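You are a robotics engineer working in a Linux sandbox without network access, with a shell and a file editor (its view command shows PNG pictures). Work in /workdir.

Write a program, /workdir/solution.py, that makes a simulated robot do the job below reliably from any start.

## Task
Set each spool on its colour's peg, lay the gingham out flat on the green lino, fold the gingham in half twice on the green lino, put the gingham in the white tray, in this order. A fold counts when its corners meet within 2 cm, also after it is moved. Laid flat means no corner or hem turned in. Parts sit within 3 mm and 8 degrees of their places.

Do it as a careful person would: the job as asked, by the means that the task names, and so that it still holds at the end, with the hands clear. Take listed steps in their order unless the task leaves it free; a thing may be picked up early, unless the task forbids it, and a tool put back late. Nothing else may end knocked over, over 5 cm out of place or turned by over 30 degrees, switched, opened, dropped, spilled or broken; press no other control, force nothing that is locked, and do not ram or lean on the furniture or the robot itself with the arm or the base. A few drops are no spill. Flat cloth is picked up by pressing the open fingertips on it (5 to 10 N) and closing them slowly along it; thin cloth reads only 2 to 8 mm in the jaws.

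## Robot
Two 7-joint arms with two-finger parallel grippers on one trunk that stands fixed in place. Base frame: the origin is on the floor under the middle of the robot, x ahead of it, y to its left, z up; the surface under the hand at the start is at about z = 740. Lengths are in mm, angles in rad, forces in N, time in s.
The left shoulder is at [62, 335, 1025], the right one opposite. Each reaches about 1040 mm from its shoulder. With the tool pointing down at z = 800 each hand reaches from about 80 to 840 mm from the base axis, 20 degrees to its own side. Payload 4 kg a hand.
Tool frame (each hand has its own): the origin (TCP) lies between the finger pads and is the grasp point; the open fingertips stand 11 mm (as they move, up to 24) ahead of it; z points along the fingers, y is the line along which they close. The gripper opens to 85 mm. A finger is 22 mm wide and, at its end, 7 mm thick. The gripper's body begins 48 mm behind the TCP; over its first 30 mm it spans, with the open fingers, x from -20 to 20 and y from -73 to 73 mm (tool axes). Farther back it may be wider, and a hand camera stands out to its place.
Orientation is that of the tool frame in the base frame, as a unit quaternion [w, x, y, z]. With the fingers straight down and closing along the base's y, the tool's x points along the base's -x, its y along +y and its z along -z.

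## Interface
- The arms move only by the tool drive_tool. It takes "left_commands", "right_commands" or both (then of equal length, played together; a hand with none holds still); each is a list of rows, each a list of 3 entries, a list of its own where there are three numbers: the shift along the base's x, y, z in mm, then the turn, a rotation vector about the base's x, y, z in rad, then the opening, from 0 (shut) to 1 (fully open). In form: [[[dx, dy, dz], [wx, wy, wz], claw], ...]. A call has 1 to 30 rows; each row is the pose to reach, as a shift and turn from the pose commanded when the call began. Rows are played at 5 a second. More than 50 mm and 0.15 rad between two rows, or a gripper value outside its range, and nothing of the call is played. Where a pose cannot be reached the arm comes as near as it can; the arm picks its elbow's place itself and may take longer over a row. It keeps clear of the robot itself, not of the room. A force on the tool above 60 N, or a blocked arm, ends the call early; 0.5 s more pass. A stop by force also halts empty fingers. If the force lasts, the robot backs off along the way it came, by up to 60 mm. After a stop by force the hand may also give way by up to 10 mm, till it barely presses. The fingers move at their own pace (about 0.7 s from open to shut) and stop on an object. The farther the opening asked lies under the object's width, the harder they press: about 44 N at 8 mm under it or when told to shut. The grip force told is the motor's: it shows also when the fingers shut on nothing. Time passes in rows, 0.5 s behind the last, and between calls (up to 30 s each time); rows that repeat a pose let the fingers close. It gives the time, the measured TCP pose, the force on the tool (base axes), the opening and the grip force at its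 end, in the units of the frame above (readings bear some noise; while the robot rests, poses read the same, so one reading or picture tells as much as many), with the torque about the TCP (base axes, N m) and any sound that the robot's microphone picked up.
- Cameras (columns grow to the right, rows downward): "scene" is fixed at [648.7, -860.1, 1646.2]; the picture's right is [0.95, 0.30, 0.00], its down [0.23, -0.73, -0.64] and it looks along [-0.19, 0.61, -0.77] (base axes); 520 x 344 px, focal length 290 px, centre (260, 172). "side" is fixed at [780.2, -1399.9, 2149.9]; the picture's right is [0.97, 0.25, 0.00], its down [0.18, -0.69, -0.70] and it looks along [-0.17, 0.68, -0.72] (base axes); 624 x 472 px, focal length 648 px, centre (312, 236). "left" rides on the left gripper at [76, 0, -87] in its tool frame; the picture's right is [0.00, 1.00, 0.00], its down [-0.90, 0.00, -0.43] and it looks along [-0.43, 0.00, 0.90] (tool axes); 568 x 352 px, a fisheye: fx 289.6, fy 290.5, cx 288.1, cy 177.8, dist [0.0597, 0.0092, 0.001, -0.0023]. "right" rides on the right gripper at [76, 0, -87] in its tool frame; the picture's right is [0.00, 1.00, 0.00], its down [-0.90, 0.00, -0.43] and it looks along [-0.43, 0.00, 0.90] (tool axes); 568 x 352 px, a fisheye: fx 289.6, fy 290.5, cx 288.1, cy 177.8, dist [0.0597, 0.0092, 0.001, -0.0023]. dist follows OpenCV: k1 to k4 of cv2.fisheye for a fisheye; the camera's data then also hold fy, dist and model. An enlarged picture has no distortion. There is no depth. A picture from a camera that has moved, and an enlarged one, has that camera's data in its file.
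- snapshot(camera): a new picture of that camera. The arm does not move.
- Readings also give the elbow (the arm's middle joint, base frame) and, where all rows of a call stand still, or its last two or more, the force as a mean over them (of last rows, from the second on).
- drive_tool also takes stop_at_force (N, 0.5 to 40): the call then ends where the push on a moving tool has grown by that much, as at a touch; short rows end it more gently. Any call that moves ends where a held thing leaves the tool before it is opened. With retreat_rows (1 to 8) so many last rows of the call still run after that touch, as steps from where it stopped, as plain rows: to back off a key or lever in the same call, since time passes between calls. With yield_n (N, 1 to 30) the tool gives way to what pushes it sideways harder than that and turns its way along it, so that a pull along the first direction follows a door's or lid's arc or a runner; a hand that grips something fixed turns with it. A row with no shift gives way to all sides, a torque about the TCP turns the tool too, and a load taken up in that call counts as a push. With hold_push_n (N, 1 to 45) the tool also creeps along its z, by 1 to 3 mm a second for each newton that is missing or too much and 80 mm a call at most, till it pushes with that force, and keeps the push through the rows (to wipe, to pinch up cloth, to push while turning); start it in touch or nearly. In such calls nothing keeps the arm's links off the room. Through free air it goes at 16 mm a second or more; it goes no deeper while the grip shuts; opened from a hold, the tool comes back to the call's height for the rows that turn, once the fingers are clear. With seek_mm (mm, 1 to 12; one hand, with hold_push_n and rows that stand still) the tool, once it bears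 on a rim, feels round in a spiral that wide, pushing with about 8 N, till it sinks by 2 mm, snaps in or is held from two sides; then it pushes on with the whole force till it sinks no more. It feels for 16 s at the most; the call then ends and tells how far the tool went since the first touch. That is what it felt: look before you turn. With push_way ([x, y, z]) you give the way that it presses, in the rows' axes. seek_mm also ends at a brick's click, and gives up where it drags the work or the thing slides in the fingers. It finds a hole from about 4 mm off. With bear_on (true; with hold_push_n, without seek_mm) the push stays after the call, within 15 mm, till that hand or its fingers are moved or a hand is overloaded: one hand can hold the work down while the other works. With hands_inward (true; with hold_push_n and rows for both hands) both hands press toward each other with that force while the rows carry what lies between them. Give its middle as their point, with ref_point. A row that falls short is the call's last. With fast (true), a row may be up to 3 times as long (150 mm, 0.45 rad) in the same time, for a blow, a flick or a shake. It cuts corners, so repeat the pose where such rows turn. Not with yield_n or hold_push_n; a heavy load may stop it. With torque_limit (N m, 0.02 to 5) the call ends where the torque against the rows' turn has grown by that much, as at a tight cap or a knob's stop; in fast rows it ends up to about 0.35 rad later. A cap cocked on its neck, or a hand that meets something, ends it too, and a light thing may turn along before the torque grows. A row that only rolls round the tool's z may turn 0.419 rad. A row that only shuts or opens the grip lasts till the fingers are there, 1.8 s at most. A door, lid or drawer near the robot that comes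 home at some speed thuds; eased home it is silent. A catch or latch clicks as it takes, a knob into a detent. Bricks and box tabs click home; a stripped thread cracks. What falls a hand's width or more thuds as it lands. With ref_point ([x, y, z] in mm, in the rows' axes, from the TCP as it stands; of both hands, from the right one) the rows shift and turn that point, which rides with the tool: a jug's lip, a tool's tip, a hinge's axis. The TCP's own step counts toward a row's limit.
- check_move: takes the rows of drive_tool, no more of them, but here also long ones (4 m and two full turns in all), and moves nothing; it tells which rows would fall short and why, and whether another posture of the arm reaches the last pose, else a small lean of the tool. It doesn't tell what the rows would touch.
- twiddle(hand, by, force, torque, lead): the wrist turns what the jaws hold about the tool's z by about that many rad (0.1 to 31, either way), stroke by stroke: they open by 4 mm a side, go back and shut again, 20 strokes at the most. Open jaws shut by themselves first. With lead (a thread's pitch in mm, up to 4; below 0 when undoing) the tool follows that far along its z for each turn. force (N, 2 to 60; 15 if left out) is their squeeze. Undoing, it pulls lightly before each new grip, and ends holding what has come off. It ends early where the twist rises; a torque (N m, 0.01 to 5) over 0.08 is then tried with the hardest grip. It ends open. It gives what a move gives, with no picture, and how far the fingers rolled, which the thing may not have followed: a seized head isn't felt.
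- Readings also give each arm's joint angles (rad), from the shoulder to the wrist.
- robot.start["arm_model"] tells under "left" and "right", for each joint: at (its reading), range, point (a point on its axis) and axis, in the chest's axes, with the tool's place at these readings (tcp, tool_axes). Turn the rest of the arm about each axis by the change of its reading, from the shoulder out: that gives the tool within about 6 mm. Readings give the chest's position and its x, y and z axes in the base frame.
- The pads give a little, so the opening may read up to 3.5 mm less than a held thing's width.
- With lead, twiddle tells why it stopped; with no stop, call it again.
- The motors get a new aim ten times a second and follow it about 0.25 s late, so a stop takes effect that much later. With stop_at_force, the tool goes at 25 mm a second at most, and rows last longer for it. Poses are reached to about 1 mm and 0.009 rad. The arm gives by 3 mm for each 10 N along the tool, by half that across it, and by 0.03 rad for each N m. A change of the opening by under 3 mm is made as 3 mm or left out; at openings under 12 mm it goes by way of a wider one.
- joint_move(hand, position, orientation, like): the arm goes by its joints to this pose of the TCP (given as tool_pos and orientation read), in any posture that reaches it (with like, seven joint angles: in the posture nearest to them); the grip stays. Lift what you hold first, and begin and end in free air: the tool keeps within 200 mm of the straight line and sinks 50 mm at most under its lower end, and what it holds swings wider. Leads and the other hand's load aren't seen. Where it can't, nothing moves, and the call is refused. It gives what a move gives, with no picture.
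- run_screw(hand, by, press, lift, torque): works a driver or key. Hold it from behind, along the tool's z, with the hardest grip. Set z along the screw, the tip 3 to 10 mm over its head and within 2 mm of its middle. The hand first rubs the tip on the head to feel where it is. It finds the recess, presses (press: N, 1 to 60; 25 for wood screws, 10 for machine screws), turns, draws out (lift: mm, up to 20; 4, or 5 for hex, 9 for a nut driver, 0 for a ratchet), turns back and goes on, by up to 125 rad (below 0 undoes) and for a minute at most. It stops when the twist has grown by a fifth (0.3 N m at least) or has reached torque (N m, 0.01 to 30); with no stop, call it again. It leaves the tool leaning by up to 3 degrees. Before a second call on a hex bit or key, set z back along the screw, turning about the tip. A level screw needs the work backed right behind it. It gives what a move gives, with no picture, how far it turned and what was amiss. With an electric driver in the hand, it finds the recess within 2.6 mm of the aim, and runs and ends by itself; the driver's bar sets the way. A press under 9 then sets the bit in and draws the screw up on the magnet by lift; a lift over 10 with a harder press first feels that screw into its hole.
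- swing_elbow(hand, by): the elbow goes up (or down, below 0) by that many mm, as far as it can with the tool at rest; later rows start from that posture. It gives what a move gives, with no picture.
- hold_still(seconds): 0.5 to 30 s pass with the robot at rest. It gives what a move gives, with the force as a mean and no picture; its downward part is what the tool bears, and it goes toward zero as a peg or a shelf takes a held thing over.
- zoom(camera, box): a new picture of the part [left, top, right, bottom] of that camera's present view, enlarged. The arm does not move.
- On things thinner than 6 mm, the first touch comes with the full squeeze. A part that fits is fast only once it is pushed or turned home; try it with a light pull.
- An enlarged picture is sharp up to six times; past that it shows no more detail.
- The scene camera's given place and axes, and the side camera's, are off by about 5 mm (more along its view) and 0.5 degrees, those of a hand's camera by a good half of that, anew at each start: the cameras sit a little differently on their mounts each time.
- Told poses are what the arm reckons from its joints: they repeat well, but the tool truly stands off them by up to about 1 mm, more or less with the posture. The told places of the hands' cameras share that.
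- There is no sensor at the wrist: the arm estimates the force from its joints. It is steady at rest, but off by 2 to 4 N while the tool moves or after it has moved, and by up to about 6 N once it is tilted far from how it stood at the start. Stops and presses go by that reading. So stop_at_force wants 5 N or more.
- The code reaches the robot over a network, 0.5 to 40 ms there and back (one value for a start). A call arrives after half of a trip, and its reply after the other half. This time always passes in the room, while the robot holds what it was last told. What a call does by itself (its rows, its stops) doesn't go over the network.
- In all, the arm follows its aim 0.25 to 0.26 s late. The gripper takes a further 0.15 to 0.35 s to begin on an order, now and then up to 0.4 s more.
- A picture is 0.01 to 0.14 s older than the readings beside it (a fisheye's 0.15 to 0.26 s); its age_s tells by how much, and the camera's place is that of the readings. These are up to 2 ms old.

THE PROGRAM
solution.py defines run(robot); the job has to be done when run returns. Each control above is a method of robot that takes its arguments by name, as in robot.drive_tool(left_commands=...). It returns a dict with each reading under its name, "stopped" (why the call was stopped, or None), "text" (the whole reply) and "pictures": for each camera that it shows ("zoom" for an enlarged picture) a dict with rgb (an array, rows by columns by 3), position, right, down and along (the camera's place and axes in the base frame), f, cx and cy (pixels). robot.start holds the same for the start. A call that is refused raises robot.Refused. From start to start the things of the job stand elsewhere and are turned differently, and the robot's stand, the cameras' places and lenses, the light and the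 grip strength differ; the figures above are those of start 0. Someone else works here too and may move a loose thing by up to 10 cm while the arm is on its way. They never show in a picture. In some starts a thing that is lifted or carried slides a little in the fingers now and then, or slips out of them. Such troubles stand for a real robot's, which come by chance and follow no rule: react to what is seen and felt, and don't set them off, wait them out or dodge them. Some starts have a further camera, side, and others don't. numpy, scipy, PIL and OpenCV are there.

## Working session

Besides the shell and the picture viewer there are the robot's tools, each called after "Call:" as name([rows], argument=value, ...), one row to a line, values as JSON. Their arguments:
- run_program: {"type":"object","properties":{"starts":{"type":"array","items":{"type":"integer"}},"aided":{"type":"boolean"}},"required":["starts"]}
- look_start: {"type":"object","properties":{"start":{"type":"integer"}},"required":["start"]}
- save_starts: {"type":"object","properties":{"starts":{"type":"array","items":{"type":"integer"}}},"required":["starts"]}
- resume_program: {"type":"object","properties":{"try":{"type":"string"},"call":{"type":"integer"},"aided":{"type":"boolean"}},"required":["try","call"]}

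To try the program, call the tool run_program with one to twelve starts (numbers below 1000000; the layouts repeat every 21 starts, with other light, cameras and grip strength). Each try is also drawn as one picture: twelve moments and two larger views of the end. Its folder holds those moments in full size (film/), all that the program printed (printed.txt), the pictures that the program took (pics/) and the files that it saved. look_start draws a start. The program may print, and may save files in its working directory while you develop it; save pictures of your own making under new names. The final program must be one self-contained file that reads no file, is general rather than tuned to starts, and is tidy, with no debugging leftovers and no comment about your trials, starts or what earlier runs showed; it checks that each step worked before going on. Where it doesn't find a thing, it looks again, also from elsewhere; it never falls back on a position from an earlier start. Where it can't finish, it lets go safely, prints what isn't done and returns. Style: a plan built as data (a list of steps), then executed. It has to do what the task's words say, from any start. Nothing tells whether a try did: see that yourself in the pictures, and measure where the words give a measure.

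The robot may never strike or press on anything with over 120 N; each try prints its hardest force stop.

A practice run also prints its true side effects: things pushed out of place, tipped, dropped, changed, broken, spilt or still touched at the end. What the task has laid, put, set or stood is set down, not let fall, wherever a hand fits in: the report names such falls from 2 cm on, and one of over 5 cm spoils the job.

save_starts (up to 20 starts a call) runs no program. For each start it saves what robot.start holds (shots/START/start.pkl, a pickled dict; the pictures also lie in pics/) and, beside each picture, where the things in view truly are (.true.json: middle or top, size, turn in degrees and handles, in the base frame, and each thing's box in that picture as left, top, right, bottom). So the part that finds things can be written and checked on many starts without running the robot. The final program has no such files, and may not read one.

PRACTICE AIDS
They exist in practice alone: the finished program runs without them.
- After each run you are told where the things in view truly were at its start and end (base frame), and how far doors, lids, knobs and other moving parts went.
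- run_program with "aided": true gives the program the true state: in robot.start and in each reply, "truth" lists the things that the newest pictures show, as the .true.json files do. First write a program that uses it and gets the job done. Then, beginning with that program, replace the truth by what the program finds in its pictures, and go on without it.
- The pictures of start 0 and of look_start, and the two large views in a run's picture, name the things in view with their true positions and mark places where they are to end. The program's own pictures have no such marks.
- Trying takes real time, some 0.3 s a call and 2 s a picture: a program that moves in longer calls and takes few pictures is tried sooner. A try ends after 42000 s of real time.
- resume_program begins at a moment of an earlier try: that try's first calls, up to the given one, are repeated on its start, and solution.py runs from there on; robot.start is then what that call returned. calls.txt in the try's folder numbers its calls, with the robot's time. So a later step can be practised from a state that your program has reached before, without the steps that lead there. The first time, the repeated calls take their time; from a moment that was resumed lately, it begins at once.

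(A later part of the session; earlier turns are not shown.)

```bash
cd /workdir && cat dev/cloth.py
```

```text
# ---------------------------------------------------------------- the cloth

PINCH_WIDTH, PINCH_PUSH = 40.0, 6.0
SIDE_WIDTH, SIDE_HOLD = 35.0, 30.5
LANDING = ((44, 0.4), (33, 0.4), (24, 0.4), (14, 0.24), (5, 0.0))
GOOD_CORNER = 0.15
MOST_LAYS = 40
FACING_YAWS = {"left": np.pi / 2, "right": 3 * np.pi / 2}


def yaw_along(hand, way):
    """The yaw at which the fingers close along this way, so that it points to the other hand at a yaw of pi."""
    return np.pi + wrap(heading(way) + side_of(hand) * np.pi / 2)


def over_table(xy, yaw, width=PINCH_WIDTH):
    return Pose(at(xy, TABLE + tip_ahead(width) + 7), yaw, width=width)


def hem_pose(hand, hem, abreast=False):
    """The pose just over the cloth in which the fingers close along the hem; abreast, with the camera over the cloth."""
    if abreast:
        return over_table(hem.xy + 12 * hem.inward + (SIDE_HOLD - FROM_SIDE) * hem.along,
                          easy_yaw(hand, hem.xy, heading(-hem.inward), 2 * np.pi), SIDE_WIDTH)
    return over_table(hem.xy + FROM_HEM * hem.inward, yaw_along(hand, hem.along))


def arms_apart(poses):
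    """How far each hand is from the other arm, seen from above."""
    return min(np.linalg.norm(np.linspace(SHOULDER[hand], poses[hand].p, 40)[:, :2] - poses[other(hand)].p[:2], axis=1).min()
               for hand in HANDS)


class Cloth:
    """Lays the gingham out flat."""

    def __init__(self, bench, spools, tray):
        self.bench, self.arms, self.spools, self.tray = bench, bench.arms, spools, tray
        self.place = self.strip = self.near_end = self.far_end = self.wood = self.levels = self.view = self.sheet = None
        self.last_way = 1

    def choose_place(self):
        """Looks the table over and finds the widest strip of free lino."""
        self.bench.survey()
        view, lino = self.bench.table, self.bench.lino
        cloth = view.gingham()
        bare = view.grown(view.grown(view.lino | view.grown(cloth, 12), 12), -12)
        ys, x = view.xy[:, 0, 1], 510.0
        blocked = ys[np.any(~bare & (abs(view.xy[..., 0] - x) < SIDE / 2), 1)]
        room = abs(ys[:, None] - blocked).min(1) - SIDE / 2
        y = ys[np.argmax(np.minimum(room, 50) - 0.1 * abs(ys))]
        self.place, self.strip = np.array([x, y]), (blocked[blocked < y].max(), blocked[blocked > y].min())
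        ahead = ~bare & (abs(view.xy[..., 1] - y) < SIDE / 2 - 20) & (view.xy[..., 0] > x + SIDE / 2)
        self.near_end, self.far_end = view.xy[lino, 0].min(), np.min(view.xy[ahead, 0] - 30, initial=780)
        if self.wood is None:
            self.wood = view.grown(view.grown(~view.lino & ~view.grown(cloth, 20), -3), 4)
        board = view.box(self.spools.board, self.spools.way, 170, 95)
        self.levels = {TABLE + 35: view.distance(view.grown(view.grown(self.wood & ~board, -6), 4)),
                       STAND_TOP + SPOOL_LENGTH + 2: view.distance(view.box(self.spools.stand, self.spools.way, 152, 32))}
        print(stamp(), "place", self.place, self.strip, self.near_end, self.far_end)  # dev

    def make_room(self):
        """Slides the tray a little way off if the cloth would hardly fit beside it."""
        self.choose_place()
        self.tray.find()
        lacking = SIDE + 85 - (self.strip[1] - self.strip[0])
        if lacking > 15 and not self.tray.slid:
            self.tray.slide(min(lacking, TRAY_PLAY))
            self.tray.find()
            self.wood = None
            self.choose_place()
        print(stamp(), "tray", self.tray.middle, np.degrees(heading(self.tray.way)), TRUTH.get("white tray"))  # dev

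    def read(self, pictures, middle, half=330):
        self.view = view = Map(pictures, TABLE + 2, middle, half)
        outlines = view.outlines(view.gingham(self.bench.table.at(self.wood, view.xy) > 0.5))
        if not outlines or area(outlines[0]) < (np.min(half) / 3.5) ** 2:
            raise Trouble("the gingham is not in sight")
        corners = find_corners(view, outlines[0])
        show(view, outlines[0], corners)  # dev
        return outlines[0], corners

    def inspect(self, middle):
        """The outline and corners of the cloth that lies about there, seen with both hands."""
        return self.read(self.bench.look_with_both([middle + [0, 115 * side_of(h)] for h in HANDS], 470), middle)

    def find(self):
        """The outline and corners of the cloth, wherever on the table it lies."""
        with contextlib.suppress(Trouble):
            outline, corners = self.inspect(self.place)
            if abs(outline - self.place).max() < 300:
                return outline, corners
        self.choose_place()
        return self.read(self.bench.overview, (540, -85), np.array([400, 640]))

    def can_pinch(self, hand, pose):
        return in_reach(hand, pose, 20) and abs(pose.yaw - mid_yaw(hand, pose.p)) < 2.6 \
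            and clearance(self.bench.table, self.levels, pose) > 0

    def bear(self, paths, push):
        """Takes the hands through these poses while they press down."""
        self.arms.move(paths, step=8, hold_push_n=push, push_way=[0, 0, -1])

    def press(self, hands, push):
        self.bear({hand: [self.arms.pose(hand).shifted(-4 * UP)] * 4 for hand in hands}, push)

    def gather(self, poses, push=PINCH_PUSH, creep=None):
        """Presses the open fingertips on the cloth, shuts them, moving by creep meanwhile, and lifts a little."""
        arms = self.arms
        self.bench.travel_both(poses)
        self.press(poses, push)
        if creep is not None:
            self.bear({hand: [arms.pose(hand).but(width=pose.width * (1 - t)).shifted(t * creep) for t in np.linspace(0, 1, 7)[1:]]
                       for hand, pose in poses.items()}, push)
        self.bear({hand: [arms.pose(hand).but(width=0)] for hand in poses}, push)
        self.rise(poses, 28)
        state("pinched")  # dev
        return self.holds(poses)

    def put_back(self, poses):
        """Lowers what the fingers have gathered and draws it flat again by opening them."""
        self.arms.move({hand: [pose.but(width=0)] for hand, pose in poses.items()}, step=15)
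        self.press(poses, PINCH_PUSH)
        self.bear({hand: [self.arms.pose(hand).but(width=pose.width + 2)] for hand, pose in poses.items()}, PINCH_PUSH)
        self.rise(poses, 20)

    def pinch(self, poses, push=PINCH_PUSH):
        if not self.gather(poses, push):
            self.put_back(poses)
            raise Trouble("the fingers missed the cloth")

    def rise(self, hands, by):
        self.arms.move({hand: [self.arms.pose(hand).shifted(by * UP)] for hand in hands}, step=28)

    def holds(self, hands):
        return all(self.arms.opening(hand) > 0.9 for hand in hands)

    def check_hold(self, hands):
        if not self.holds(hands):
            raise Trouble("the cloth is not in the fingers")

    def take_hems(self, hems):
        """Looks at each hand's place on a hem from close by and pinches it."""
        abreast = len(hems) > 1
        self.bench.travel_both({hand: eye_pose(hand, hem.xy, 240, hem_pose(hand, hem, True).yaw if abreast else None)
                                for hand, hem in hems.items()})
        poses = {}
        for hand, hem in hems.items():
            found = [h for c in self.read([self.bench.picture(hand)], hem.xy, 130)[1] for h in c.hems
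                     if norm(h.xy - hem.xy) < 25 and min(h.along @ hem.along, h.inward @ hem.inward) > 0.7]
            view = self.view
            if not found and view.at(view.warmth, hem.xy + FROM_HEM * hem.inward) < 0.11:
                raise Trouble("a corner is no longer where it was seen")
            poses[hand] = hem_pose(hand, min(found or [hem], key=lambda h: norm(h.xy - hem.xy)), abreast)
        self.pinch(poses)

    def release(self, hands):
        self.arms.grip({hand: PINCH_WIDTH for hand in hands})
        self.rise(hands, 55)
        state("released")  # dev

    def let_go(self):
        """Lays down on the lino whatever the hands still hold, opens them and lifts them clear."""
        arms = self.arms
        holders = [hand for hand in HANDS if arms.asked[hand] == 0 and self.holds([hand])]
        for hand in HANDS:
            if hand not in holders[:1]:
                arms.grip({hand: 50})
                self.bench.lift_clear(hand)
        for hand in holders[:1]:
            with contextlib.suppress(Trouble):
                self.trail(hand)
            arms.grip({hand: 50})
        self.bench.go_home()

    def lane(self, hand):
        return self.place + [-200, -130 * side_of(hand)], self.place + [165, 25 + 180 * side_of(hand)]

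    def trail(self, hand):
        """Lifts the held cloth till it hangs free and lays it out behind the hand."""
        self.bench.park(other(hand))
        first, last = self.lane(hand)
        now, yaw = self.arms.pose(hand), yaw_along(hand, first - last)
        lift = [now.but(p=at(now.p, TABLE + 200)), Pose(at((now.p[:2] + self.place) / 2, TABLE + 450), now.yaw, width=0),
                Pose(at(first, TABLE + 470), yaw, width=0)]
        self.bench.go(hand, *[reachable(hand, pose) for pose in lift], step=35)
        self.arms.rest(1.0)
        lay = [Pose(at(first + t * (last - first), TABLE + z), yaw, width=0) for t, z in ((0.35, 300), (0.7, 130), (1, 60))]
        self.bench.go(hand, *[reachable(hand, pose) for pose in lay], step=28)
        state("trailed")  # dev
        self.check_hold([hand])

    def shake_out(self, outline):
        """Takes the heap by its top and draws it out, so that a corner trails behind."""
        view, middle = self.view, centroid(outline)
        inside = view.xy[view.grown(view.filled(outline), -15)][::23]
        options = ((hand, reachable(hand, over_table(xy, mid_yaw(hand, xy), 50)))
                   for xy in sorted(inside, key=lambda xy: norm(xy - middle))
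                   for hand in sorted(HANDS, key=lambda h: norm(xy - SHOULDER[h][:2])))
        hand, pose = next((option for option in options if self.can_pinch(*option)), (None, None))
        if not hand:
            raise Trouble("the gingham is out of reach")
        self.bench.park(other(hand))
        self.bench.travel(hand, pose.shifted((20 if area(outline) < 0.35 * SIDE ** 2 else 6) * UP))
        self.arms.grip({hand: 0})
        state("heap")  # dev
        if self.arms.opening(hand) < 1:
            self.arms.grip({hand: pose.width})
            self.pinch({hand: pose})
        return hand

    def abreast(self, middle, z, gap, yaws=None, turn=np.pi / 2):
        """Poses of the shut hands that far apart on a level line."""
        poses = {hand: Pose(at(middle + side_of(hand) * gap / 2 * toward(turn), TABLE + z),
                            yaws[hand] if yaws else np.pi, width=0) for hand in HANDS}
        return {hand: reachable(hand, within_reach(hand, pose)) for hand, pose in poses.items()}

    def move_abreast(self, stages, **options):
        self.bench.move({hand: [stage[hand] for stage in stages] for hand in HANDS}, **options)

    def gap(self):
        return norm(self.arms.pose("left").p - self.arms.pose("right").p)

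    def hang(self, goal, height, yaws=None):
        """Lifts the cloth by both hands and brings them side by side over the goal."""
        now = {hand: self.arms.pose(hand) for hand in HANDS}
        line, middle = now["left"].p - now["right"].p, (now["left"].p + now["right"].p)[:2] / 2
        turn = wrap(np.pi / 2 - heading(line))
        self.move_abreast([self.abreast(middle + t * (goal - middle), z * height, norm(line[:2]) - 4,
                                        {h: now[h].yaw + t * ((yaws[h] if yaws else np.pi) - now[h].yaw) for h in HANDS},
                                        heading(line) + t * turn)
                           for t, z in ((0, 0.33), (0.2, 0.66), (0.5, 0.95), (0.75, 1), (1, 1))], step=35)

    def draw_taut(self, middle, height, most, yaws=None):
        """Draws the hands apart till the cloth between them is taut; tells how far apart they are then."""
        for _ in range(4):
            goal = self.abreast(middle, height, max(self.gap(), most), yaws)
            free = self.arms.move({hand: [goal[hand]] for hand in HANDS}, stop_at_force=7)
            pull = (self.arms.force("right") - self.arms.force("left"))[1] / 2
            print("  stretch", round(self.gap()), round(pull, 1))  # dev
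            if free or pull > 2.5:
                break
        state("taut")  # dev
        self.check_hold(HANDS)
        return self.gap() - (0 if free else 7)

    def spread(self):
        """Hangs the cloth between the hands and lays it down behind them; tells how far apart they are."""
        end = self.place[0] + SIDE / 2 - 18
        start = np.array([end - 467, self.place[1]])
        self.hang(start, 385)
        gap = self.draw_taut(start, 385, 440)
        aside = max(gap - SIDE, 0) / 2
        self.move_abreast([self.abreast(start + [x, y], z, gap) for x, y, z in
                           ((0, 0, 368), (100, 0, 316), (422, aside, 64), (467, aside, 59))], step=25)
        state("laid")  # dev
        return gap

    def lay_by_sides(self, hems):
        """Hangs the cloth by two opposite hems, lays it down behind the hands and strokes the held pleat flat."""
        arms, way = self.arms, -np.sign(hems["left"].along[0])
        yaws = FACING_YAWS
        end = self.place + [way * (SIDE / 2 - 62), 0]
        start = np.array([np.clip(end[0] - way * 440, 215, self.far_end), end[1]])
        self.take_hems(hems)
        self.hang(start, 355, yaws)
        gap = self.draw_taut(start, 355, max(self.gap() + 6, SIDE - 28), yaws)

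        def stage(xy, tips, tilt=0.0):
            poses = self.abreast(xy, tips + tip_ahead(0), gap, yaws)
            return {hand: pose.but(lean=[way * tilt, 0]).shifted(tip_ahead(0) * np.array([-way * np.sin(tilt), 0, np.cos(tilt) - 1]))
                    if tilt else pose for hand, pose in poses.items()}

        landing = [stage(end, tips, tilt) for tips, tilt in LANDING]
        self.move_abreast([stage(start, 314), stage(start + [way * 105, 0], 276), stage(end - [way * 40, 0], 50),
                           landing[0]], step=25)
        self.move_abreast(landing[1:], step=10)
        state("lowered")  # dev
        self.press(HANDS, PINCH_PUSH)
        self.bear({hand: [arms.pose(hand).but(width=SIDE_WIDTH + 4)] for hand in HANDS}, PINCH_PUSH)
        self.bear({hand: [arms.pose(hand).shifted([way * 25, 0, 0])] for hand in HANDS}, 4)
        self.rise(HANDS, 55)
        self.last_way = way
        state("smoothed")  # dev

    def next_corner(self, holder, aim, adjacent):
        """Takes, with the free hand, the best corner of the cloth that trails behind the holder."""
        free, held = other(holder), self.arms.pose(holder)
        yaw = yaw_along(free, held.p[:2] - aim)
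        options = []
        for corner in self.read([self.bench.look(free, aim, 430, yaw + np.pi / 2, WIDE)], aim, 300)[1]:
            distance = norm(corner.xy - held.p[:2])
            for hem in corner.hems:
                pose = hem_pose(free, hem)
                if self.can_pinch(free, pose) and arms_apart({free: pose, holder: held}) > 165:
                    merit = min(corner.quality, 0.45) + (235 < distance < 345) * (0.5 if adjacent else 0.2 * (corner.quality > 0.15))
                    options.append((merit + distance / 4000 + 0.02 * hem.along @ unit(held.p[:2] - hem.xy), corner, hem))
        if not options:
            raise Trouble("no second corner is free")
        _, corner, hem = max(options, key=lambda option: option[0])
        print("  next", corner.xy, round(corner.quality, 2), round(norm(corner.xy - held.p[:2])))  # dev
        self.take_hems({free: hem})

    def open_out(self, holder, by_corner):
        """Opens the held cloth out, taking corner after corner with the free hand till two of them share a hem."""
        spread = False
        for _ in range(5):
            if not spread:
                self.trail(holder)
            aim = self.place + [-40, 0] if spread else np.mean(self.lane(holder), 0) + [-50, -45 * side_of(holder)]
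            self.next_corner(holder, aim, spread)
            spread, by_corner = by_corner, True
            if spread and self.spread() < 350:
                break
            self.release([holder])
            holder = other(holder)
        self.release([hand for hand in HANDS if self.arms.asked[hand] == 0])

    def best_pair(self, outline, corners):
        """Places on two opposite hems, near the ends of the hem between them, that the hands can take together; or None."""
        pairs, open_share = [], area(outline) / SIDE ** 2
        for left, right in itertools.permutations(corners, 2):
            line, front = left.xy - right.xy, (left.hem_toward(right.xy), right.hem_toward(left.xy))
            hems = {hand: corner.hems[corner.hems[0] is hem] for hand, corner, hem in zip(HANDS, (left, right), front)}
            shared = min(-front[0].along @ unit(line), front[1].along @ unit(line), front[0].inward @ front[1].inward) > 0.85
            square = min(-side_of(hand) * hem.inward @ unit(line) for hand, hem in hems.items()) > 0.7
            quality = min(left.quality, right.quality)
            if shared and square and 270 < norm(line) < SIDE + 25 and unit(line)[1] > 0.6 and (quality > 0.2 or open_share > 0.65) \
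                    and all(self.can_pinch(hand, hem_pose(hand, hem, True)) for hand, hem in hems.items()):
                pairs.append((quality + min(norm(line), SIDE) / 200 + 0.3 * self.last_way * front[0].inward[0], hems))
        return max(pairs, key=lambda pair: pair[0])[1] if pairs else None

    def lay_flat(self):
        """Lays the cloth down by a hem again and again; where that gains nothing, opens it out anew from a corner."""
        self.last_way, widest, idle = 1, 0, 0
        for attempt in range(MOST_LAYS):
            self.bench.untwist()
            outline, corners = self.find()
            self.sheet = Sheet(outline)
            print("  sheet", self.sheet.sides, round(self.sheet.flaw, 1), round(self.sheet.area / SIDE ** 2, 3))  # dev
            if self.sheet.is_flat():
                return
            idle = 0 if self.sheet.area > 1.015 * widest else idle + 1
            widest = max(widest, self.sheet.area)
            pair = self.best_pair(outline, corners) if idle < (2 if widest < 0.9 * SIDE ** 2 else 5) else None
            singles = [(hand, hem) for c in corners if c.quality > GOOD_CORNER for hem in c.hems
                       for hand in sorted(HANDS, key=lambda h: -side_of(h) * (c.xy - self.place)[1])
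                       if self.can_pinch(hand, hem_pose(hand, hem))]
            try:
                if pair:
                    self.lay_by_sides(pair)
                    continue
                self.last_way, widest = 1, 0
                if singles:
                    hand, hem = singles[attempt % len(singles) if idle else 0]
                    self.bench.park(other(hand))
                    self.take_hems({hand: hem})
                    self.open_out(hand, True)
                else:
                    self.open_out(self.shake_out(outline), False)
            except Trouble as trouble:
                print(f"gingham: {trouble}; looking again")
                self.let_go()
        raise Trouble("the gingham does not lie flat")
```

```bash
cd /workdir && cat dev/motion.py dev/bench.py
```

```text
import collections
import contextlib
import itertools

import cv2
import numpy as np
from scipy.spatial.transform import Rotation

HANDS = ("left", "right")
SHOULDER = {"left": np.array([62.0, 335.0, 1025.0]), "right": np.array([62.0, -335.0, 1025.0])}
UPPER_ARM, FOREARM, HAND_LENGTH = 421.0, 314.0, 310.0
FULL_OPENING = 85.0
DOWN = np.diag([-1.0, 1.0, -1.0])
CAMERA_AT = np.array([76.0, 0.0, -87.0])
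UP = np.array([0.0, 0.0, 1.0])


def norm(v):
    return float(np.linalg.norm(v))


def unit(v):
    v = np.asarray(v, float)
    return v / max(norm(v), 1e-9)


def at(xy, z):
    return np.array([xy[0], xy[1], z], float)


def heading(v):
    return float(np.arctan2(v[1], v[0]))


def toward(angle):
    return np.array([np.cos(angle), np.sin(angle)])


def across(v):
    return np.array([-v[1], v[0]], float)


def wrap(angle, period=2 * np.pi):
    return (angle + period / 2) % period - period / 2


def rotation(vector):
    return Rotation.from_rotvec(vector).as_matrix()


def other(hand):
    return HANDS[hand == "left"]


def side_of(hand):
    return np.sign(SHOULDER[hand][1])


def tip_ahead(width):
    """How far the fingertips stand ahead of the TCP at this opening."""
    return float(np.sqrt(57.15 ** 2 - (width / 2 - 4.9) ** 2) - 32.8)


class Pose:
    """A hand's place, its yaw (not wrapped), the way and angle its tips lean, and its opening."""

    def __init__(self, p, yaw, lean=(0.0, 0.0), width=FULL_OPENING):
        self.p, self.yaw = np.array(p, float), float(yaw)
        self.lean, self.width = np.array(lean, float), float(width)

    @property
    def axes(self):
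        return rotation([self.lean[1], -self.lean[0], 0]) @ rotation([0, 0, self.yaw]) @ DOWN

    def but(self, **changes):
        return Pose(**{**vars(self), **changes})

    def shifted(self, shift):
        return self.but(p=self.p + shift)

    def blend(self, goal, t):
        return Pose(**{k: v + t * (vars(goal)[k] - v) for k, v in vars(self).items()})


def split_axes(axes):
    """The yaw and lean of a tool frame."""
    z = axes[:, 2]
    lean = unit(z[:2]) * np.arccos(np.clip(-z[2], -1, 1))
    upright = rotation([lean[1], -lean[0], 0]).T @ axes
    return heading(-upright[:, 0]), lean


def mid_yaw(hand, p):
    """The yaw at which the wrist's last joint stands in the middle of its range."""
    return heading(np.asarray(p)[:2] - SHOULDER[hand][:2]) + np.pi


def easy_yaw(hand, p, yaw, period=np.pi):
    """Of the yaws that are alike, the one that leaves the wrist most room."""
    middle = mid_yaw(hand, p)
    return middle + wrap(yaw - middle, period)


def in_reach(hand, pose, margin=30.0):
    z = pose.axes[:, 2]
    arm = pose.p - HAND_LENGTH * z - SHOULDER[hand]
    d = norm(arm)
    if not 265 < d < UPPER_ARM + FOREARM - margin:
        return False
    along = (d * d + UPPER_ARM ** 2 - FOREARM ** 2) / (2 * d)
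    elbow = along * arm / d + np.sqrt(UPPER_ARM ** 2 - along ** 2) * unit(UP - arm * arm[2] / d ** 2)
    return unit(arm - elbow) @ z > np.cos(1.9)


def reachable(hand, pose):
    """The pose, with the tips leaning away from the shoulder as far as the arm needs."""
    outward = unit(pose.p[:2] - SHOULDER[hand][:2])
    for angle in np.arange(0, 1.3, 0.03):
        trial = pose.but(lean=pose.lean + angle * outward)
        if in_reach(hand, trial):
            return trial
    return pose


class Arms:
    """Moves the hands through absolute poses."""

    def __init__(self, robot):
        self.robot, self.last = robot, robot.start
        self.asked = {h: 0.0 if self.last[h + "_finger_force"] > 5 else self.opening(h) for h in HANDS}

    def opening(self, hand):
        return min(float(self.last[hand + "_gripper_width"]), FULL_OPENING)

    def force(self, hand):
        return np.array(self.last[hand + "_force"], float)

    def pose(self, hand):
        w, x, y, z = self.last[hand + "_orientation"]
        yaw, lean = split_axes(Rotation.from_quat([x, y, z, w]).as_matrix())
        p = self.last[hand + "_tool_pos"]
        roll = self.last[hand + "_joint angles"][6] * (1 if hand == "left" else -1)
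        guess = mid_yaw(hand, p) - roll
        return Pose(p, guess + wrap(yaw - guess), lean, self.asked[hand])

    def move(self, paths, step=45.0, turn=0.14, **options):
        """Takes each hand through its list of poses; the lists are equally long and played together."""
        now = {h: self.pose(h) for h in paths}
        rows = {h: [] for h in paths}
        for goals in zip(*paths.values()):
            legs = [(now[h], goal) for h, goal in zip(paths, goals)]
            count = max(self.rows_needed(a, b, step, turn) for a, b in legs)
            for h, (a, b) in zip(paths, legs):
                rows[h] += [a.blend(b, (i + 1) / count) for i in range(count)]
                now[h] = b
        for first in range(0, len(next(iter(rows.values()))), 30):
            part = {h: rows[h][first:first + 30] for h in paths}
            self.last = self.robot.drive_tool(**{h + "_commands": self.encode(h, part[h]) for h in paths}, **options)
            self.asked.update({h: part[h][-1].width for h in paths})
            if self.last["stopped"]:
                return False
            if "hold_push_n" not in options and any(norm(self.pose(h).p - part[h][-1].p) > 8 for h in paths):
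                return False
        return True

    @staticmethod
    def rows_needed(a, b, step, turn):
        tilt, roll = norm(b.lean - a.lean), abs(b.yaw - a.yaw)
        upright = max(norm(a.lean), norm(b.lean)) < 0.5
        angle = np.hypot(tilt, roll) * 1.05 if upright else tilt + roll
        return int(max(1, np.ceil(norm(b.p - a.p) / step), np.ceil(angle / turn)))

    def encode(self, hand, poses):
        base = self.pose(hand)
        return [[(q.p - base.p).tolist(), Rotation.from_matrix(q.axes @ base.axes.T).as_rotvec().tolist(),
                 float(np.clip(q.width / FULL_OPENING, 0, 1))] for q in poses]

    def go(self, hand, *poses, **options):
        return self.move({hand: poses}, **options)

    def grip(self, widths):
        self.move({h: [self.pose(h).but(width=w)] for h, w in widths.items()})

    def rest(self, seconds=0.5):
        self.last = self.robot.hold_still(seconds=seconds)


# ---------------------------------------------------------------- the hands at the table

LOOK_LEAN = 0.245
CLEAR_Z = TABLE + 125
HOME_POSTURE = [-0.3, 0.25, -0.25, 1.55, 0.05, 1.38, 0.0]


class Trouble(Exception):
    """A move or a grip did not go as it should."""


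def hand_shape(pose):
    """Balls (x, y, z, radius) that fill the hand."""
    half, tip = pose.width / 2, tip_ahead(pose.width)
    finger = [(x, half + 4.5, tip - back, 4.5) for x in (-7, 0, 7) for back in (4.5, 12)]
    finger += [(x, half + 8, tip - back, 8) for x in (-4, 4) for back in (22, 34)]
    finger += [(0, half + 16, -28, 16), (0, 25 + half / 2, -55, 22)]
    body = [(0, 0, -70, 25), (0, 0, -105, 45), (0, 0, -150, 48), (0, 0, -200, 48), (0, 0, -260, 50),
            (76, 0, -98, 28), (50, 0, -125, 28), (-45, 0, -135, 26)]
    balls = np.concatenate([finger, np.array(finger) * [1, -1, 1, 1], body])
    return np.column_stack([pose.p + balls[:, :3] @ pose.axes.T, balls[:, 3]])


def clearance(view, levels, pose):
    """The hand's least distance from the things in levels, which maps a height to the distance from those that high."""
    balls, least = hand_shape(pose), 1e3
    for height, distance in levels.items():
        over = np.maximum(balls[:, 2] - height, 0)
        low = over < balls[:, 3]
        if low.any():
            least = min(least, (view.at(distance, balls[low, :2]) - np.sqrt(balls[low, 3] ** 2 - over[low] ** 2)).min())
    return least


def eye_pose(hand, xy, height, yaw=None, width=FULL_OPENING):
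    """The pose in which the hand's camera looks down on this place from that height over the table."""
    yaw = mid_yaw(hand, xy) if yaw is None else easy_yaw(hand, xy, yaw)
    pose = Pose((0, 0, 0), yaw, -LOOK_LEAN * toward(yaw), width)
    pose = pose.but(p=at(xy, TABLE + height) - pose.axes @ CAMERA_AT)
    wrist = pose.p - HAND_LENGTH * pose.axes[:, 2] - SHOULDER[hand]
    return pose.shifted(unit(wrist) * (np.clip(norm(wrist), 285, 690) - norm(wrist)))


def parked(hand):
    place = np.array([400.0, side_of(hand) * 480, TABLE + 330])
    return Pose(place, mid_yaw(hand, place))


class Bench:
    """The robot's hands and cameras, and what they have seen of the table."""

    def __init__(self, robot):
        self.robot, self.arms = robot, Arms(robot)
        self.offsets, self.gains = {hand: np.zeros(3) for hand in HANDS}, {}
        self.overview, self.table = [], None

    def move(self, paths, **options):
        if not self.arms.move(paths, **options):
            raise Trouble(self.arms.last["stopped"] or "a pose is out of reach")

    def go(self, hand, *poses, **options):
        self.move({hand: poses}, **options)

    def travel(self, hand, goal, height=CLEAR_Z):
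        """Goes to the goal by a way that stays over what is on the table."""
        now = self.arms.pose(hand)
        rise, fall = (pose.but(p=at(pose.p, max(pose.p[2], height))) for pose in (now, goal))
        steps = [rise] if now.p[2] < height - 5 else []
        steps += [within_reach(hand, rise.blend(fall, t)) for t in (0.25, 0.5, 0.75)] + [fall]
        if goal.p[2] < height:
            steps += [fall.blend(goal, t) for t in (0.4, 0.7, 0.88, 1)]
        self.go(hand, *steps)

    def travel_both(self, goals):
        """Takes the hands to their goals together, over what is on the table."""
        paths = {}
        for hand, goal in goals.items():
            rise, fall = (pose.but(p=at(pose.p, max(pose.p[2], CLEAR_Z))) for pose in (self.arms.pose(hand), goal))
            paths[hand] = [within_reach(hand, rise.blend(fall, t)) for t in (0, 0.25, 0.5, 0.75)]
            paths[hand] += [fall, fall.blend(goal, 0.5), fall.blend(goal, 0.85), goal]
        self.move(paths)

    def picture(self, hand, box=ABOVE_FINGERS):
        self.arms.rest()
        shot = self.robot.zoom(camera=hand, box=list(box))["pictures"]["zoom"]
        if hand not in self.gains:
            self.gains[hand] = white_balance(shot["rgb"])
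        return Picture(shot, self.offsets[hand], self.gains[hand])

    def look(self, hand, xy, height, yaw=None, box=ABOVE_FINGERS):
        self.travel(hand, eye_pose(hand, xy, height, yaw))
        return self.picture(hand, box)

    def park(self, hand):
        """Takes the hand out of the other one's way."""
        if norm(self.arms.pose(hand).p - parked(hand).p) > 20:
            self.travel(hand, parked(hand))

    def lift_clear(self, hand):
        """Raises the hand well over everything on the table, its fingers pointing down."""
        now = self.arms.pose(hand)
        if now.p[2] < TABLE + 240:
            first = now.but(p=now.p + 45 * UP, lean=now.lean * min(1, 0.8 / max(norm(now.lean), 0.1)))
            middle = mid_yaw(hand, now.p)
            high = Pose(at(now.p, TABLE + 260), np.clip(now.yaw, middle - 2, middle + 2), width=now.width)
            self.arms.go(hand, first, reachable(hand, within_reach(hand, high)))

    def swing_to(self, hand, pose):
        """Goes by the joints to this pose high over the table, the elbow up and a little outward."""
        self.lift_clear(hand)
        x, y, z, w = Rotation.from_matrix(pose.axes).as_quat()
        try:
            self.arms.last = self.robot.joint_move(hand=hand, position=pose.p.tolist(), orientation=[w, x, y, z],
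                                                   like=HOME_POSTURE)
        except self.robot.Refused:
            self.arms.go(hand, pose)

    def go_home(self):
        for hand in HANDS:
            self.lift_clear(hand)
        for hand in sorted(HANDS, key=lambda h: self.arms.pose(h).p[0]):
            self.swing_to(hand, parked(hand))

    def untwist(self):
        """Goes home if an arm has worked itself into a twisted posture."""
        for hand in HANDS:
            _, shoulder, upper_arm, _, forearm, wrist, _ = self.arms.last[hand + "_joint angles"]
            if max(abs(upper_arm), abs(forearm)) > 1.2 or wrist < 0 or shoulder < -0.45:
                print(stamp(), "untwist", hand, self.arms.last[hand + "_joint angles"])  # dev
                return self.go_home()

    def look_with_both(self, places, height):
        """A wide picture from each hand, the cameras on the inner side."""
        self.travel_both({hand: eye_pose(hand, xy, height, np.pi / 2 + np.pi * (hand == "right"))
                          for hand, xy in zip(HANDS, places)})
        return [self.picture(hand, WIDE) for hand in HANDS]

    def survey(self):
        """Looks the whole table over and finds the lino."""
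        self.map_table(self.look_with_both(((530, 330), (530, -230)), 500) +
                       self.look_with_both(((530, 50), (530, -510)), 500))

    def get_ready(self):
        self.go_home()
        self.survey()
        self.calibrate()

    def calibrate(self):
        """Measures where the hands' cameras sit, against bare lino."""
        for hand in HANDS:
            self.park(other(hand))
            reach = np.linalg.norm(self.table.xy - SHOULDER[hand][:2], axis=-1)
            aim = self.free_place(self.table, (480, 0), (reach < 570) & (self.table.xy[..., 0] > 380)) + [60, 0]
            self.travel(hand, Pose(at(aim, TABLE + 130), easy_yaw(hand, aim, np.pi, 2 * np.pi)))
            self.offsets[hand] = camera_offset(self.picture(hand, FINGERTIPS))
        for hand, picture in zip(itertools.cycle(HANDS), self.overview):
            picture.eye = picture.eye + self.offsets[hand] @ picture.axes
        self.map_table(self.overview)
        self.park("right")

    def map_table(self, pictures):
        self.overview, self.table = pictures, Map(pictures, TABLE, (540, -85), np.array([400, 640]), 2.0)
        view = self.table
        patches = [patch for patch in view.outlines(view.grown(view.grown(view.lino, -8), 8)) if area(patch) > 60 ** 2]
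        if not patches or area(patches[0]) < 300 ** 2:
            raise Trouble("the green lino is not in sight")
        self.lino = view.filled(cv2.boxPoints(cv2.minAreaRect(np.vstack(patches).astype(np.float32))))

    def on_lino(self, xy, margin=0.0):
        return self.table.at(self.table.grown(self.lino, margin), xy) > 0.5

    def free_place(self, view, near, allowed, ignored=False):
        """A place on the lino with plenty of room round it, drawn toward near."""
        bare = view.grown(view.grown(view.lino | ignored, 3), -3) & self.on_lino(view.xy)
        merit = np.minimum(view.distance(~bare), 130) - 0.15 * np.linalg.norm(view.xy - near, axis=-1)
        return view.xy[np.unravel_index(np.where(allowed, merit, -1e4).argmax(), merit.shape)]


def within_reach(hand, pose):
    """The pose, raised if that takes the wrist far enough from the shoulder."""
    wrist = pose.p - HAND_LENGTH * pose.axes[:, 2] - SHOULDER[hand]
    return pose.shifted(UP * max(np.sqrt(max(275 ** 2 - wrist[:2] @ wrist[:2], 0)) - wrist[2], 0) * (norm(wrist) < 275))


def off_shoulder(hand, pose):
    """The pose, leaning about its TCP toward the shoulder as far as it takes to keep the wrist from there."""
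    inward = unit(SHOULDER[hand][:2] - pose.p[:2])
    for angle in np.arange(0, 0.6, 0.03):
        trial = pose.but(lean=pose.lean + angle * inward)
        if norm(trial.p - HAND_LENGTH * trial.axes[:, 2] - SHOULDER[hand]) > 275:
            return trial
    return pose
```

```bash
cd /workdir && cat dev/x.py dev/clog.py dev/log.py dev/full.py dev/r.sh | head -170; tail -3 runs/184_start8/log.txt | cut -c1-300
```

```text
import os
def TC(): return np.array(TRUTH['gingham']['own_corners'],float)
KNOWN={'8':([-.2,1.4,-3.8],[.8,3.2,.1],[510.,-47]),'18':([1.5,-2.5,0],[-.8,1.4,1.7],[510.,-93])}
RUN=int(os.getcwd().split('/')[-1][:3])
def start(robot):
    B=begin(robot,2000); l,r,p=KNOWN[os.getcwd().split('start')[-1].split('_')[0]]; B.offsets={'left':np.array(l),'right':np.array(r)}
    C=Cloth(B); C.place=np.array(p); C.far_end=780; return B,C,B.arms
PICS=[]
def peek(B,hands=HANDS,box=(204,130,372,298)):
    for h in hands:
        PICS.append(cv2.resize(B.robot.zoom(camera=h,box=list(box))['pictures']['zoom']['rgb'][:,:,::-1],(330,330),interpolation=cv2.INTER_AREA))
def wide(B,xy,half=230,cam='side'):
    s=B.robot.start['pictures'].get(cam) or SIDECAM
    d=np.array(xy,float)-s['position']; u=np.array([d@s['right'],d@s['down']])/(d@s['along'])*s['f']+[s['cx'],s['cy']]; r=half*s['f']/(d@s['along'])
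    PICS.append(cv2.resize(B.robot.zoom(camera=cam,box=[int(v) for v in (*(u-r),*(u+r))])['pictures']['zoom']['rgb'][:,:,::-1],(330,330),interpolation=cv2.INTER_AREA))
def top(view): PICS.append(cv2.resize(np.ascontiguousarray(view.rgb[::-1,:,::-1].clip(0,255).astype(np.uint8)),(330,330),interpolation=cv2.INTER_AREA))
def dump(cols=5):
    P=PICS+[np.zeros_like(PICS[0])]*(-len(PICS)%cols)
    cv2.imwrite('peek.jpg',np.vstack([np.hstack(P[i:i+cols]) for i in range(0,len(P),cols)]))
def miss():
    T=TC(); D=np.linalg.norm(T[:,None]-T[None],axis=-1); return np.round(np.sort(D[np.triu_indices(4,1)])).astype(int).tolist()

def gtruth():
    g=TRUTH.get('gingham')
    return (np.round(g['own_corners']).astype(int).tolist(),g['lies_open']) if g else None
SHOWN=[0]; CUR={}
def show(view,outline,corners,tag=''):
    im=np.ascontiguousarray(view.rgb[:,:,::-1].clip(0,255).astype(np.uint8)); px=lambda p:tuple(np.round((np.array(p[:2])-view.origin)/view.grain).astype(int).tolist())
    cv2.polylines(im,[np.round((outline-view.origin)/view.grain).astype(np.int32)],True,(255,0,0),1)
    g=gtruth()
    for t in g[0] if g else []: cv2.circle(im,px(t),6,(255,0,255),2)
    im=np.ascontiguousarray(im[::-1])
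    for c in corners:
        if c.quality>0.04:
            x,y=px(c.xy-24*unit(c.hems[0].along+c.hems[1].along)); cv2.putText(im,'%d'%(100*c.quality),(x-12,len(im)-y+6),0,0.75,(0,255,255),2)
    SHOWN[0]+=1; big=len(im)>280
    cv2.imwrite(f"{'v' if big else 'c'}{TRUTH.get('call',0):03d}.jpg",im)
    print(stamp(),'see' if big else ' close',[(np.round(c.xy).astype(int).tolist(),round(float(c.quality),2))+((round(min(norm(c.xy-t[:2]) for t in g[0])),) if g else ()) for c in corners[:4 if big else 1] if c.quality>0.04],g[1] if g and big else '')
def state(tag):
    r=CUR['B'].arms.last; i=lambda v:np.round(v).astype(int).tolist()
    print(stamp(),tag,*[f"{h[0]}{i(r[h+'_tool_pos'])} w{r[h+'_gripper_width']}" for h in HANDS if CUR['B'].arms.asked[h]<30],*(gtruth() or ()))
FINE=[0]
def ENOUGH(): return FINE[0]>=0
def begin(robot,limit):
    LIMIT[0]=limit; B=CUR['B']=Bench(Spy(robot)); return B

import time, pickle
np.set_printoptions(precision=1,suppress=True,linewidth=170)
TRUTH={}; LIMIT=[1e9]
class Spy:
    def __init__(self,robot): self.r=robot; self.start=robot.start; self.Refused=robot.Refused; self.n=0; self.keep(robot.start)
    def keep(self,r):
        for t in r.get('truth') or []: TRUTH[t['name']]=t
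        if 'clock' in r: TRUTH['clock']=r['clock']
        for h in HANDS:
            if h+'_elbow' in r and r[h+'_elbow'][2]<960: print(stamp(),'ELBOW',h,r[h+'_elbow'])
        return r
    def __getattr__(self,k):
        f=getattr(self.r,k)
        def g(**kw):
            if TRUTH.get('clock',0)>LIMIT[0]: raise SystemExit
            self.n+=1; TRUTH['call']=self.n; return self.keep(f(**kw))
        return g
def stamp(): return f"[{TRUTH.get('call',0)} t{TRUTH.get('clock',0):.0f}]"
def note(S,spool,grasp,room):
    T=[(norm(np.array(t['centre'][:2])-spool.xy),n,t) for n,t in TRUTH.items() if 'spool' in n]
    tr=''
    if T: _,n,t=min(T); tr=f"{n[:5]} T{t['tilt']} z{t['centre'][2]} err{spool.xy-t['centre'][:2]}"
    print(stamp(),'spool',spool.xy,None if spool.axis is None else round(np.degrees(heading(spool.axis))),tr,grasp.use,'yaw',round(grasp.pose.yaw,2),'lean',grasp.lean,'w',grasp.width,'room',round(room,1))
_move=Arms.move
def _m(self,paths,**kw):
    ok=_move(self,paths,**kw)
    if not ok and not ('stop_at_force' in kw and self.last['stopped'] and 'as much as' in self.last['stopped']):
        print(stamp(),'  NOT OK',{h:(np.round(p[-1].p),round(p[-1].yaw,2),np.round(p[-1].lean,2),np.round(self.pose(h).p),round(self.pose(h).yaw,2),self.last[h+'_joint angles']) for h,p in paths.items()},str(self.last['stopped'])[:160],[l[:200] for l in self.last['text'].split('\n') if not l.startswith(('left_','right_','chest','clock')) and 'joints allow' not in l][:2])
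    return ok
Arms.move=_m

SKIP=(); LIM=1000
def dev_plan(robot,plan):
    B=CUR['B']=plan[0].act.__self__; B.robot=B.arms.robot=Spy(robot); LIMIT[0]=LIM
    if 1 in SKIP: plan[1]=plan[1]._replace(act=plan[1].act.__self__.find_stand)
    return [s for i,s in enumerate(plan) if i==1 or i not in SKIP]
def miss():
    if 'gingham' not in TRUTH: return ''
    T=TC(); D=np.linalg.norm(T[:,None]-T[None],axis=-1); return np.round(np.sort(D[np.triu_indices(4,1)])).astype(int).tolist()
def top(view): cv2.imwrite(f"t{TRUTH.get('call',0):03d}.jpg",view.rgb[::-1,:,::-1].clip(0,255).astype(np.uint8))
def peek(B,hands=HANDS,box=(204,130,372,298)):
    cv2.imwrite(f"p{TRUTH.get('call',0):03d}.jpg",np.hstack([cv2.resize(B.robot.zoom(camera=h,box=list(box))['pictures']['zoom']['rgb'][:,:,::-1],(330,330),interpolation=cv2.INTER_AREA) for h in hands]))
def glance(B,xy,half=170):
    if not GL: return
    for cam in GL:
        s=CAMS[cam]; d=at(xy,TABLE+30)-s['position']; u=np.array([d@s['right'],d@s['down']])/(d@s['along'])*s['f']+[s['cx'],s['cy']]; r=half*s['f']/(d@s['along'])
        cv2.imwrite(f"p{TRUTH.get('call',0):03d}.jpg",cv2.resize(B.robot.zoom(camera=cam,box=[int(v) for v in (*(u-r),*(u+r))])['pictures']['zoom']['rgb'][:,:,::-1],(330,330),interpolation=cv2.INTER_AREA))
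GL=()
CAMS={'side':dict(position=np.array([780.2,-1399.9,2149.9]),right=np.array([.97,.25,0]),down=np.array([.18,-.69,-.70]),along=np.array([-.17,.68,-.72]),f=648,cx=312,cy=236)}
DY={}
def uv(way):
    T=TC()[:,:2]; T=T-T.mean(0); return 'u',np.round(T@-way).astype(int).tolist(),'v',np.round(T@across(-way)*-1).astype(int).tolist()
#!/bin/bash
# short logs and pictures of runs
cd /workdir; date; F=""
for r in "$@"; do echo "-- $r"; grep -E "strip|hem|pinched|hang|FOLD|TRAY|Trouble|could|Error|NOT OK" runs/${r}_start*/log.txt | cut -c1-190 | head -14
F="$F $(ls runs/${r}_start*/[vpt][0-9]*.jpg | awk -F/ '{print substr($3,2) " " $0}' | sort | cut -d' ' -f2 | head -${M:-12})"; done
python3 - $F <<'P'
import cv2,numpy as np,sys
import os; T=[]; S=int(os.environ.get("S",240))
for f in sys.argv[1:]:
    i=cv2.imread(f)
    if '/v' in f: i=i[170:-170,170:-170]
    for k in range(round(i.shape[1]/i.shape[0])): T.append(cv2.resize(i[:,k*i.shape[0]:(k+1)*i.shape[0]],(S,S),interpolation=cv2.INTER_AREA))
import os; n=int(os.environ.get("N",8)); T+=[T[0]*0]*(-len(T)%n); cv2.imwrite('view/m.png',np.vstack([np.hstack(T[i:i+n]) for i in range(0,len(T),n)]))
P
    raise Trouble(self.arms.last["stopped"] or "a pose is out of reach")
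<run_path>.Trouble: a pose is out of reach
```

```bash
cd /workdir && cat dev/seecloth.py dev/tray.py
```

```text
# ---------------------------------------------------------------- finding the cloth

SIDE, CHECK = 360.0, 21.7
FROM_SIDE, FROM_HEM = 45.0, 10.0


class Hem:
    """A place at the cloth's edge, the way the edge runs there and the way into the cloth."""

    def __init__(self, xy, along, inward):
        self.xy, self.along, self.inward = xy, along, inward


class Corner:
    """A tip of an outline, the edges a little way from it, and how much it looks like a flat true corner (0 to 1)."""

    def __init__(self, xy, hems, quality):
        self.xy, self.hems, self.quality = xy, hems, quality

    def hem_toward(self, xy):
        return max(self.hems, key=lambda hem: hem.along @ (xy - self.xy))


def evenly(outline):
    """The outline as smooth points a millimetre apart, counterclockwise."""
    closed = np.vstack([outline, outline[:1]])
    closed[:-1] = np.mean([np.roll(outline, k, 0) for k in range(-2, 3)], 0)
    closed[-1] = closed[0]
    run = np.concatenate([[0], np.cumsum(np.linalg.norm(np.diff(closed, axis=0), axis=1))])
    points = np.column_stack([np.interp(np.arange(0, run[-1]), run, closed[:, i]) for i in (0, 1)])
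    return points if cv2.contourArea(points.astype(np.float32), oriented=True) > 0 else points[::-1]


def fit_edge(points):
    """The middle of the points, the way they run and how far they stray from that line."""
    middle = points.mean(0)
    _, spread, axes = np.linalg.svd(points - middle, full_matrices=False)
    return middle, axes[0] * np.sign(axes[0] @ (points[-1] - points[0])), spread[1] / np.sqrt(len(points))


def crossing(a, e, b, f):
    """Where the line through a along e meets the line through b along f."""
    return a + e * np.linalg.lstsq(np.column_stack([e, -f]), b - a, rcond=None)[0][0]


def tint_at(view, places):
    tint = view.at(np.log(view.rgb[..., 0] / view.rgb[..., 2]), places)
    return tint - tint.mean()


def checks_along(view, xy, edges):
    """The share of the pattern at a corner that is made up of stripes along its two edges."""
    places = lattice(*[np.arange(3, 44)] * 2)
    tint = tint_at(view, xy + places @ np.array(edges))
    powers = [max(abs(np.mean(tint * np.exp(2j * np.pi * places[:, i] / (CHECK * k)))) ** 2 for k in (0.89, 0.945, 1))
              for i in (0, 1)]
    return 4 * np.sqrt(powers[0] * powers[1]) / max(tint.var(), 1e-4)


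def stripes(view, xy, way, inward, depth):
    """The stripes that run inward from this place, as a wave along that way: 1j if one begins there, -1j if one ends."""
    places = lattice(np.linspace(-CHECK, CHECK, 44, endpoint=False), np.arange(4, depth))
    return np.mean(tint_at(view, xy + places @ np.array([way, inward])) * np.exp(2j * np.pi * places[:, 0] / CHECK))


def find_corners(view, outline):
    """The outline's tips, those most like a true corner first."""
    points = evenly(outline)
    ahead, behind = (np.roll(points, k, 0) - points for k in (-22, 22))
    angle = np.arctan2(ahead[:, 0] * behind[:, 1] - ahead[:, 1] * behind[:, 0], np.sum(ahead * behind, 1)) % (2 * np.pi)
    sharpest = np.min([np.roll(angle, k) for k in range(-22, 23)], 0)
    corners = []
    for i in np.flatnonzero((angle <= sharpest) & (angle < 2.4)):
        def edges(first, last):
            return [fit_edge(points[(i + s * np.arange(first, last)) % len(points)]) for s in (1, -1)]

        (a, e, stray_e), (b, f, stray_f) = edges(7, 44)
        meet = crossing(a, e, b, f)
        blunt = np.linalg.norm(points - meet, axis=1).min()
        xy = meet if blunt < 7 else points[i]
        shape = np.exp(-(e @ f / 0.45) ** 2 - (max(stray_e, stray_f) / 2.5) ** 2 - (max(blunt - 2.5, 0) / 5) ** 2)
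        beside = lattice([-9], np.arange(-9, 30, 3))
        free = view.at(view.seen & (view.warmth < 0.11), xy + np.vstack([beside, beside[:, ::-1]]) @ np.array([e, f]))
        hems = [Hem(middle + way * (FROM_SIDE - (middle - xy) @ way), way, s * across(way))
                for s, (middle, way, _) in zip((1, -1), edges(20, 75))]
        corners.append(Corner(xy, hems, shape * free.mean() ** 2 * checks_along(view, xy, (e, f))))
    return sorted(corners, key=lambda corner: -corner.quality)


class Sheet:
    """The four-sided figure that fits an outline, and how far the outline falls short of it."""

    def __init__(self, outline):
        points = evenly(outline)
        corners = cv2.boxPoints(cv2.minAreaRect(points.astype(np.float32))).astype(float)
        corners = np.array(sorted(corners, key=lambda corner: heading(corner - points.mean(0))))
        for band in (40, 15, 8):
            lines = []
            for a, b in zip(corners, np.roll(corners, -1, 0)):
                along, inside = (points - a) @ (b - a) / norm(b - a) ** 2, (points - a) @ across(unit(b - a))
                near = (abs(along - 0.5) < 0.42) & (abs(inside) < band)
                lines.append(fit_edge(points[near])[:2] if near.sum() > 30 else (a, unit(b - a)))
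            corners = np.array([crossing(*lines[i - 1], *lines[i]) for i in range(4)])
        self.corners, self.middle, self.area = corners, corners.mean(0), area(outline)
        self.sides = np.linalg.norm(np.roll(corners, -1, 0) - corners, axis=1)
        rims = [np.linspace(corners[i - 1], corners[i], 80) for i in range(4)]
        self.flaw = -min(cv2.pointPolygonTest(points.astype(np.float32), tuple(p), True) for p in np.vstack(rims))

    def is_flat(self):
        return self.sides.min() > SIDE - 12 and self.flaw < 8 and 0.995 < self.area / SIDE ** 2 < 1.1

    def edge_middles(self, way):
        """The middles of the four edges, counterclockwise from the one that lies that way."""
        middles = (self.corners + np.roll(self.corners, -1, 0)) / 2
        return np.roll(middles, -np.argmax(middles @ way), 0)

    def extent(self, way):
        """The lengths of the two sides that run most nearly that way."""
        first = np.argmax((np.roll(self.corners, -1, 0) - self.corners) @ way / self.sides)
        return self.sides[[first, first - 2]]


# ---------------------------------------------------------------- the tray

TRAY_HALF, TRAY_INSIDE, TRAY_RIM, TRAY_PLAY = 130.0, 126.0, TABLE + 30, 42.0


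def whiteness(view):
    return view.seen & (view.saturation < 0.25) & (view.rgb[..., 2] > 1.15 * view.ground[..., 2])


def fit_tray(view, near):
    """The middle of the white square that lies about there and the way its sides run, most nearly along -y; or None."""
    white, side = blur(whiteness(view), 1.5), np.linspace(-100, 100, 9)
    best = np.array([near[0], near[1], -np.pi / 2])
    for span, swing, gap in ((104, np.pi / 4, 11), (10, 0.1, 3), (2, 0.02, 1.5)):
        trials = best + lattice(*[np.linspace(-limit, limit, 27) for limit in (span, span, swing)])
        cos, sin = np.cos(trials[:, 2:]), np.sin(trials[:, 2:])

        def share(half):
            u, v = np.vstack([lattice(side, [-half, half]), lattice([-half, half], side)]).T
            return view.at(white, trials[:, None, :2] + np.stack([cos * u - sin * v, sin * u + cos * v], -1)).mean(1)

        contrast = share(TRAY_HALF - gap) - share(TRAY_HALF + gap)
        if gap > 10 and contrast.max() < 0.45:
            return None
        best = trials[contrast.argmax()]
    return best[:2], toward(wrap(best[2] + np.pi / 2, np.pi / 2) - np.pi / 2)


class Tray:
    """Finds the white tray, and slides it a little if it is in the way."""

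    def __init__(self, bench):
        self.bench, self.arms = bench, bench.arms
        self.middle, self.way, self.picture, self.slid = None, None, None, False

    def find(self):
        """Looks at the tray from straight above."""
        bench = self.bench
        table = bench.table
        depth = table.distance(~whiteness(table)) * bench.lino
        brightest = table.xy[np.unravel_index(depth.argmax(), depth.shape)]
        bench.park("left")
        for place in [self.middle] * (self.middle is not None) + [brightest] + list(lattice((420, 620), (-450, -250, -50))):
            for _ in range(3):
                self.picture = bench.look("right", place, 430, box=WIDE)
                found = fit_tray(Map([self.picture], TRAY_RIM, place, 290), place)
                if not found:
                    break
                if norm(found[0] - place) < 45:
                    self.middle, self.way = found
                    return
                place = found[0]
        raise Trouble("the tray is not in sight")

    def slide(self, by):
        """Pushes the tray that far along its sides, with both open fingers on its wall."""
        hand, wall = "right", self.middle - (TRAY_HALF + 11) * self.way
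        pose = Pose(at(wall, TABLE + 12 + tip_ahead(FULL_OPENING)), easy_yaw(hand, wall, heading(self.way)))
        self.bench.travel(hand, pose.shifted(at(-16 * self.way, 0)))
        self.slid = True
        self.arms.go(hand, pose.shifted(at(by * self.way, 0)), stop_at_force=20)
        self.bench.go(hand, *[self.arms.pose(hand).shifted(at(-10 * self.way, rise)) for rise in (0, 60)])

    def overhang(self, outline):
        """How far the outline reaches beyond the inside of the tray."""
        return abs((outline - self.middle) @ np.array([self.way, across(self.way)]).T).max() - TRAY_INSIDE
```

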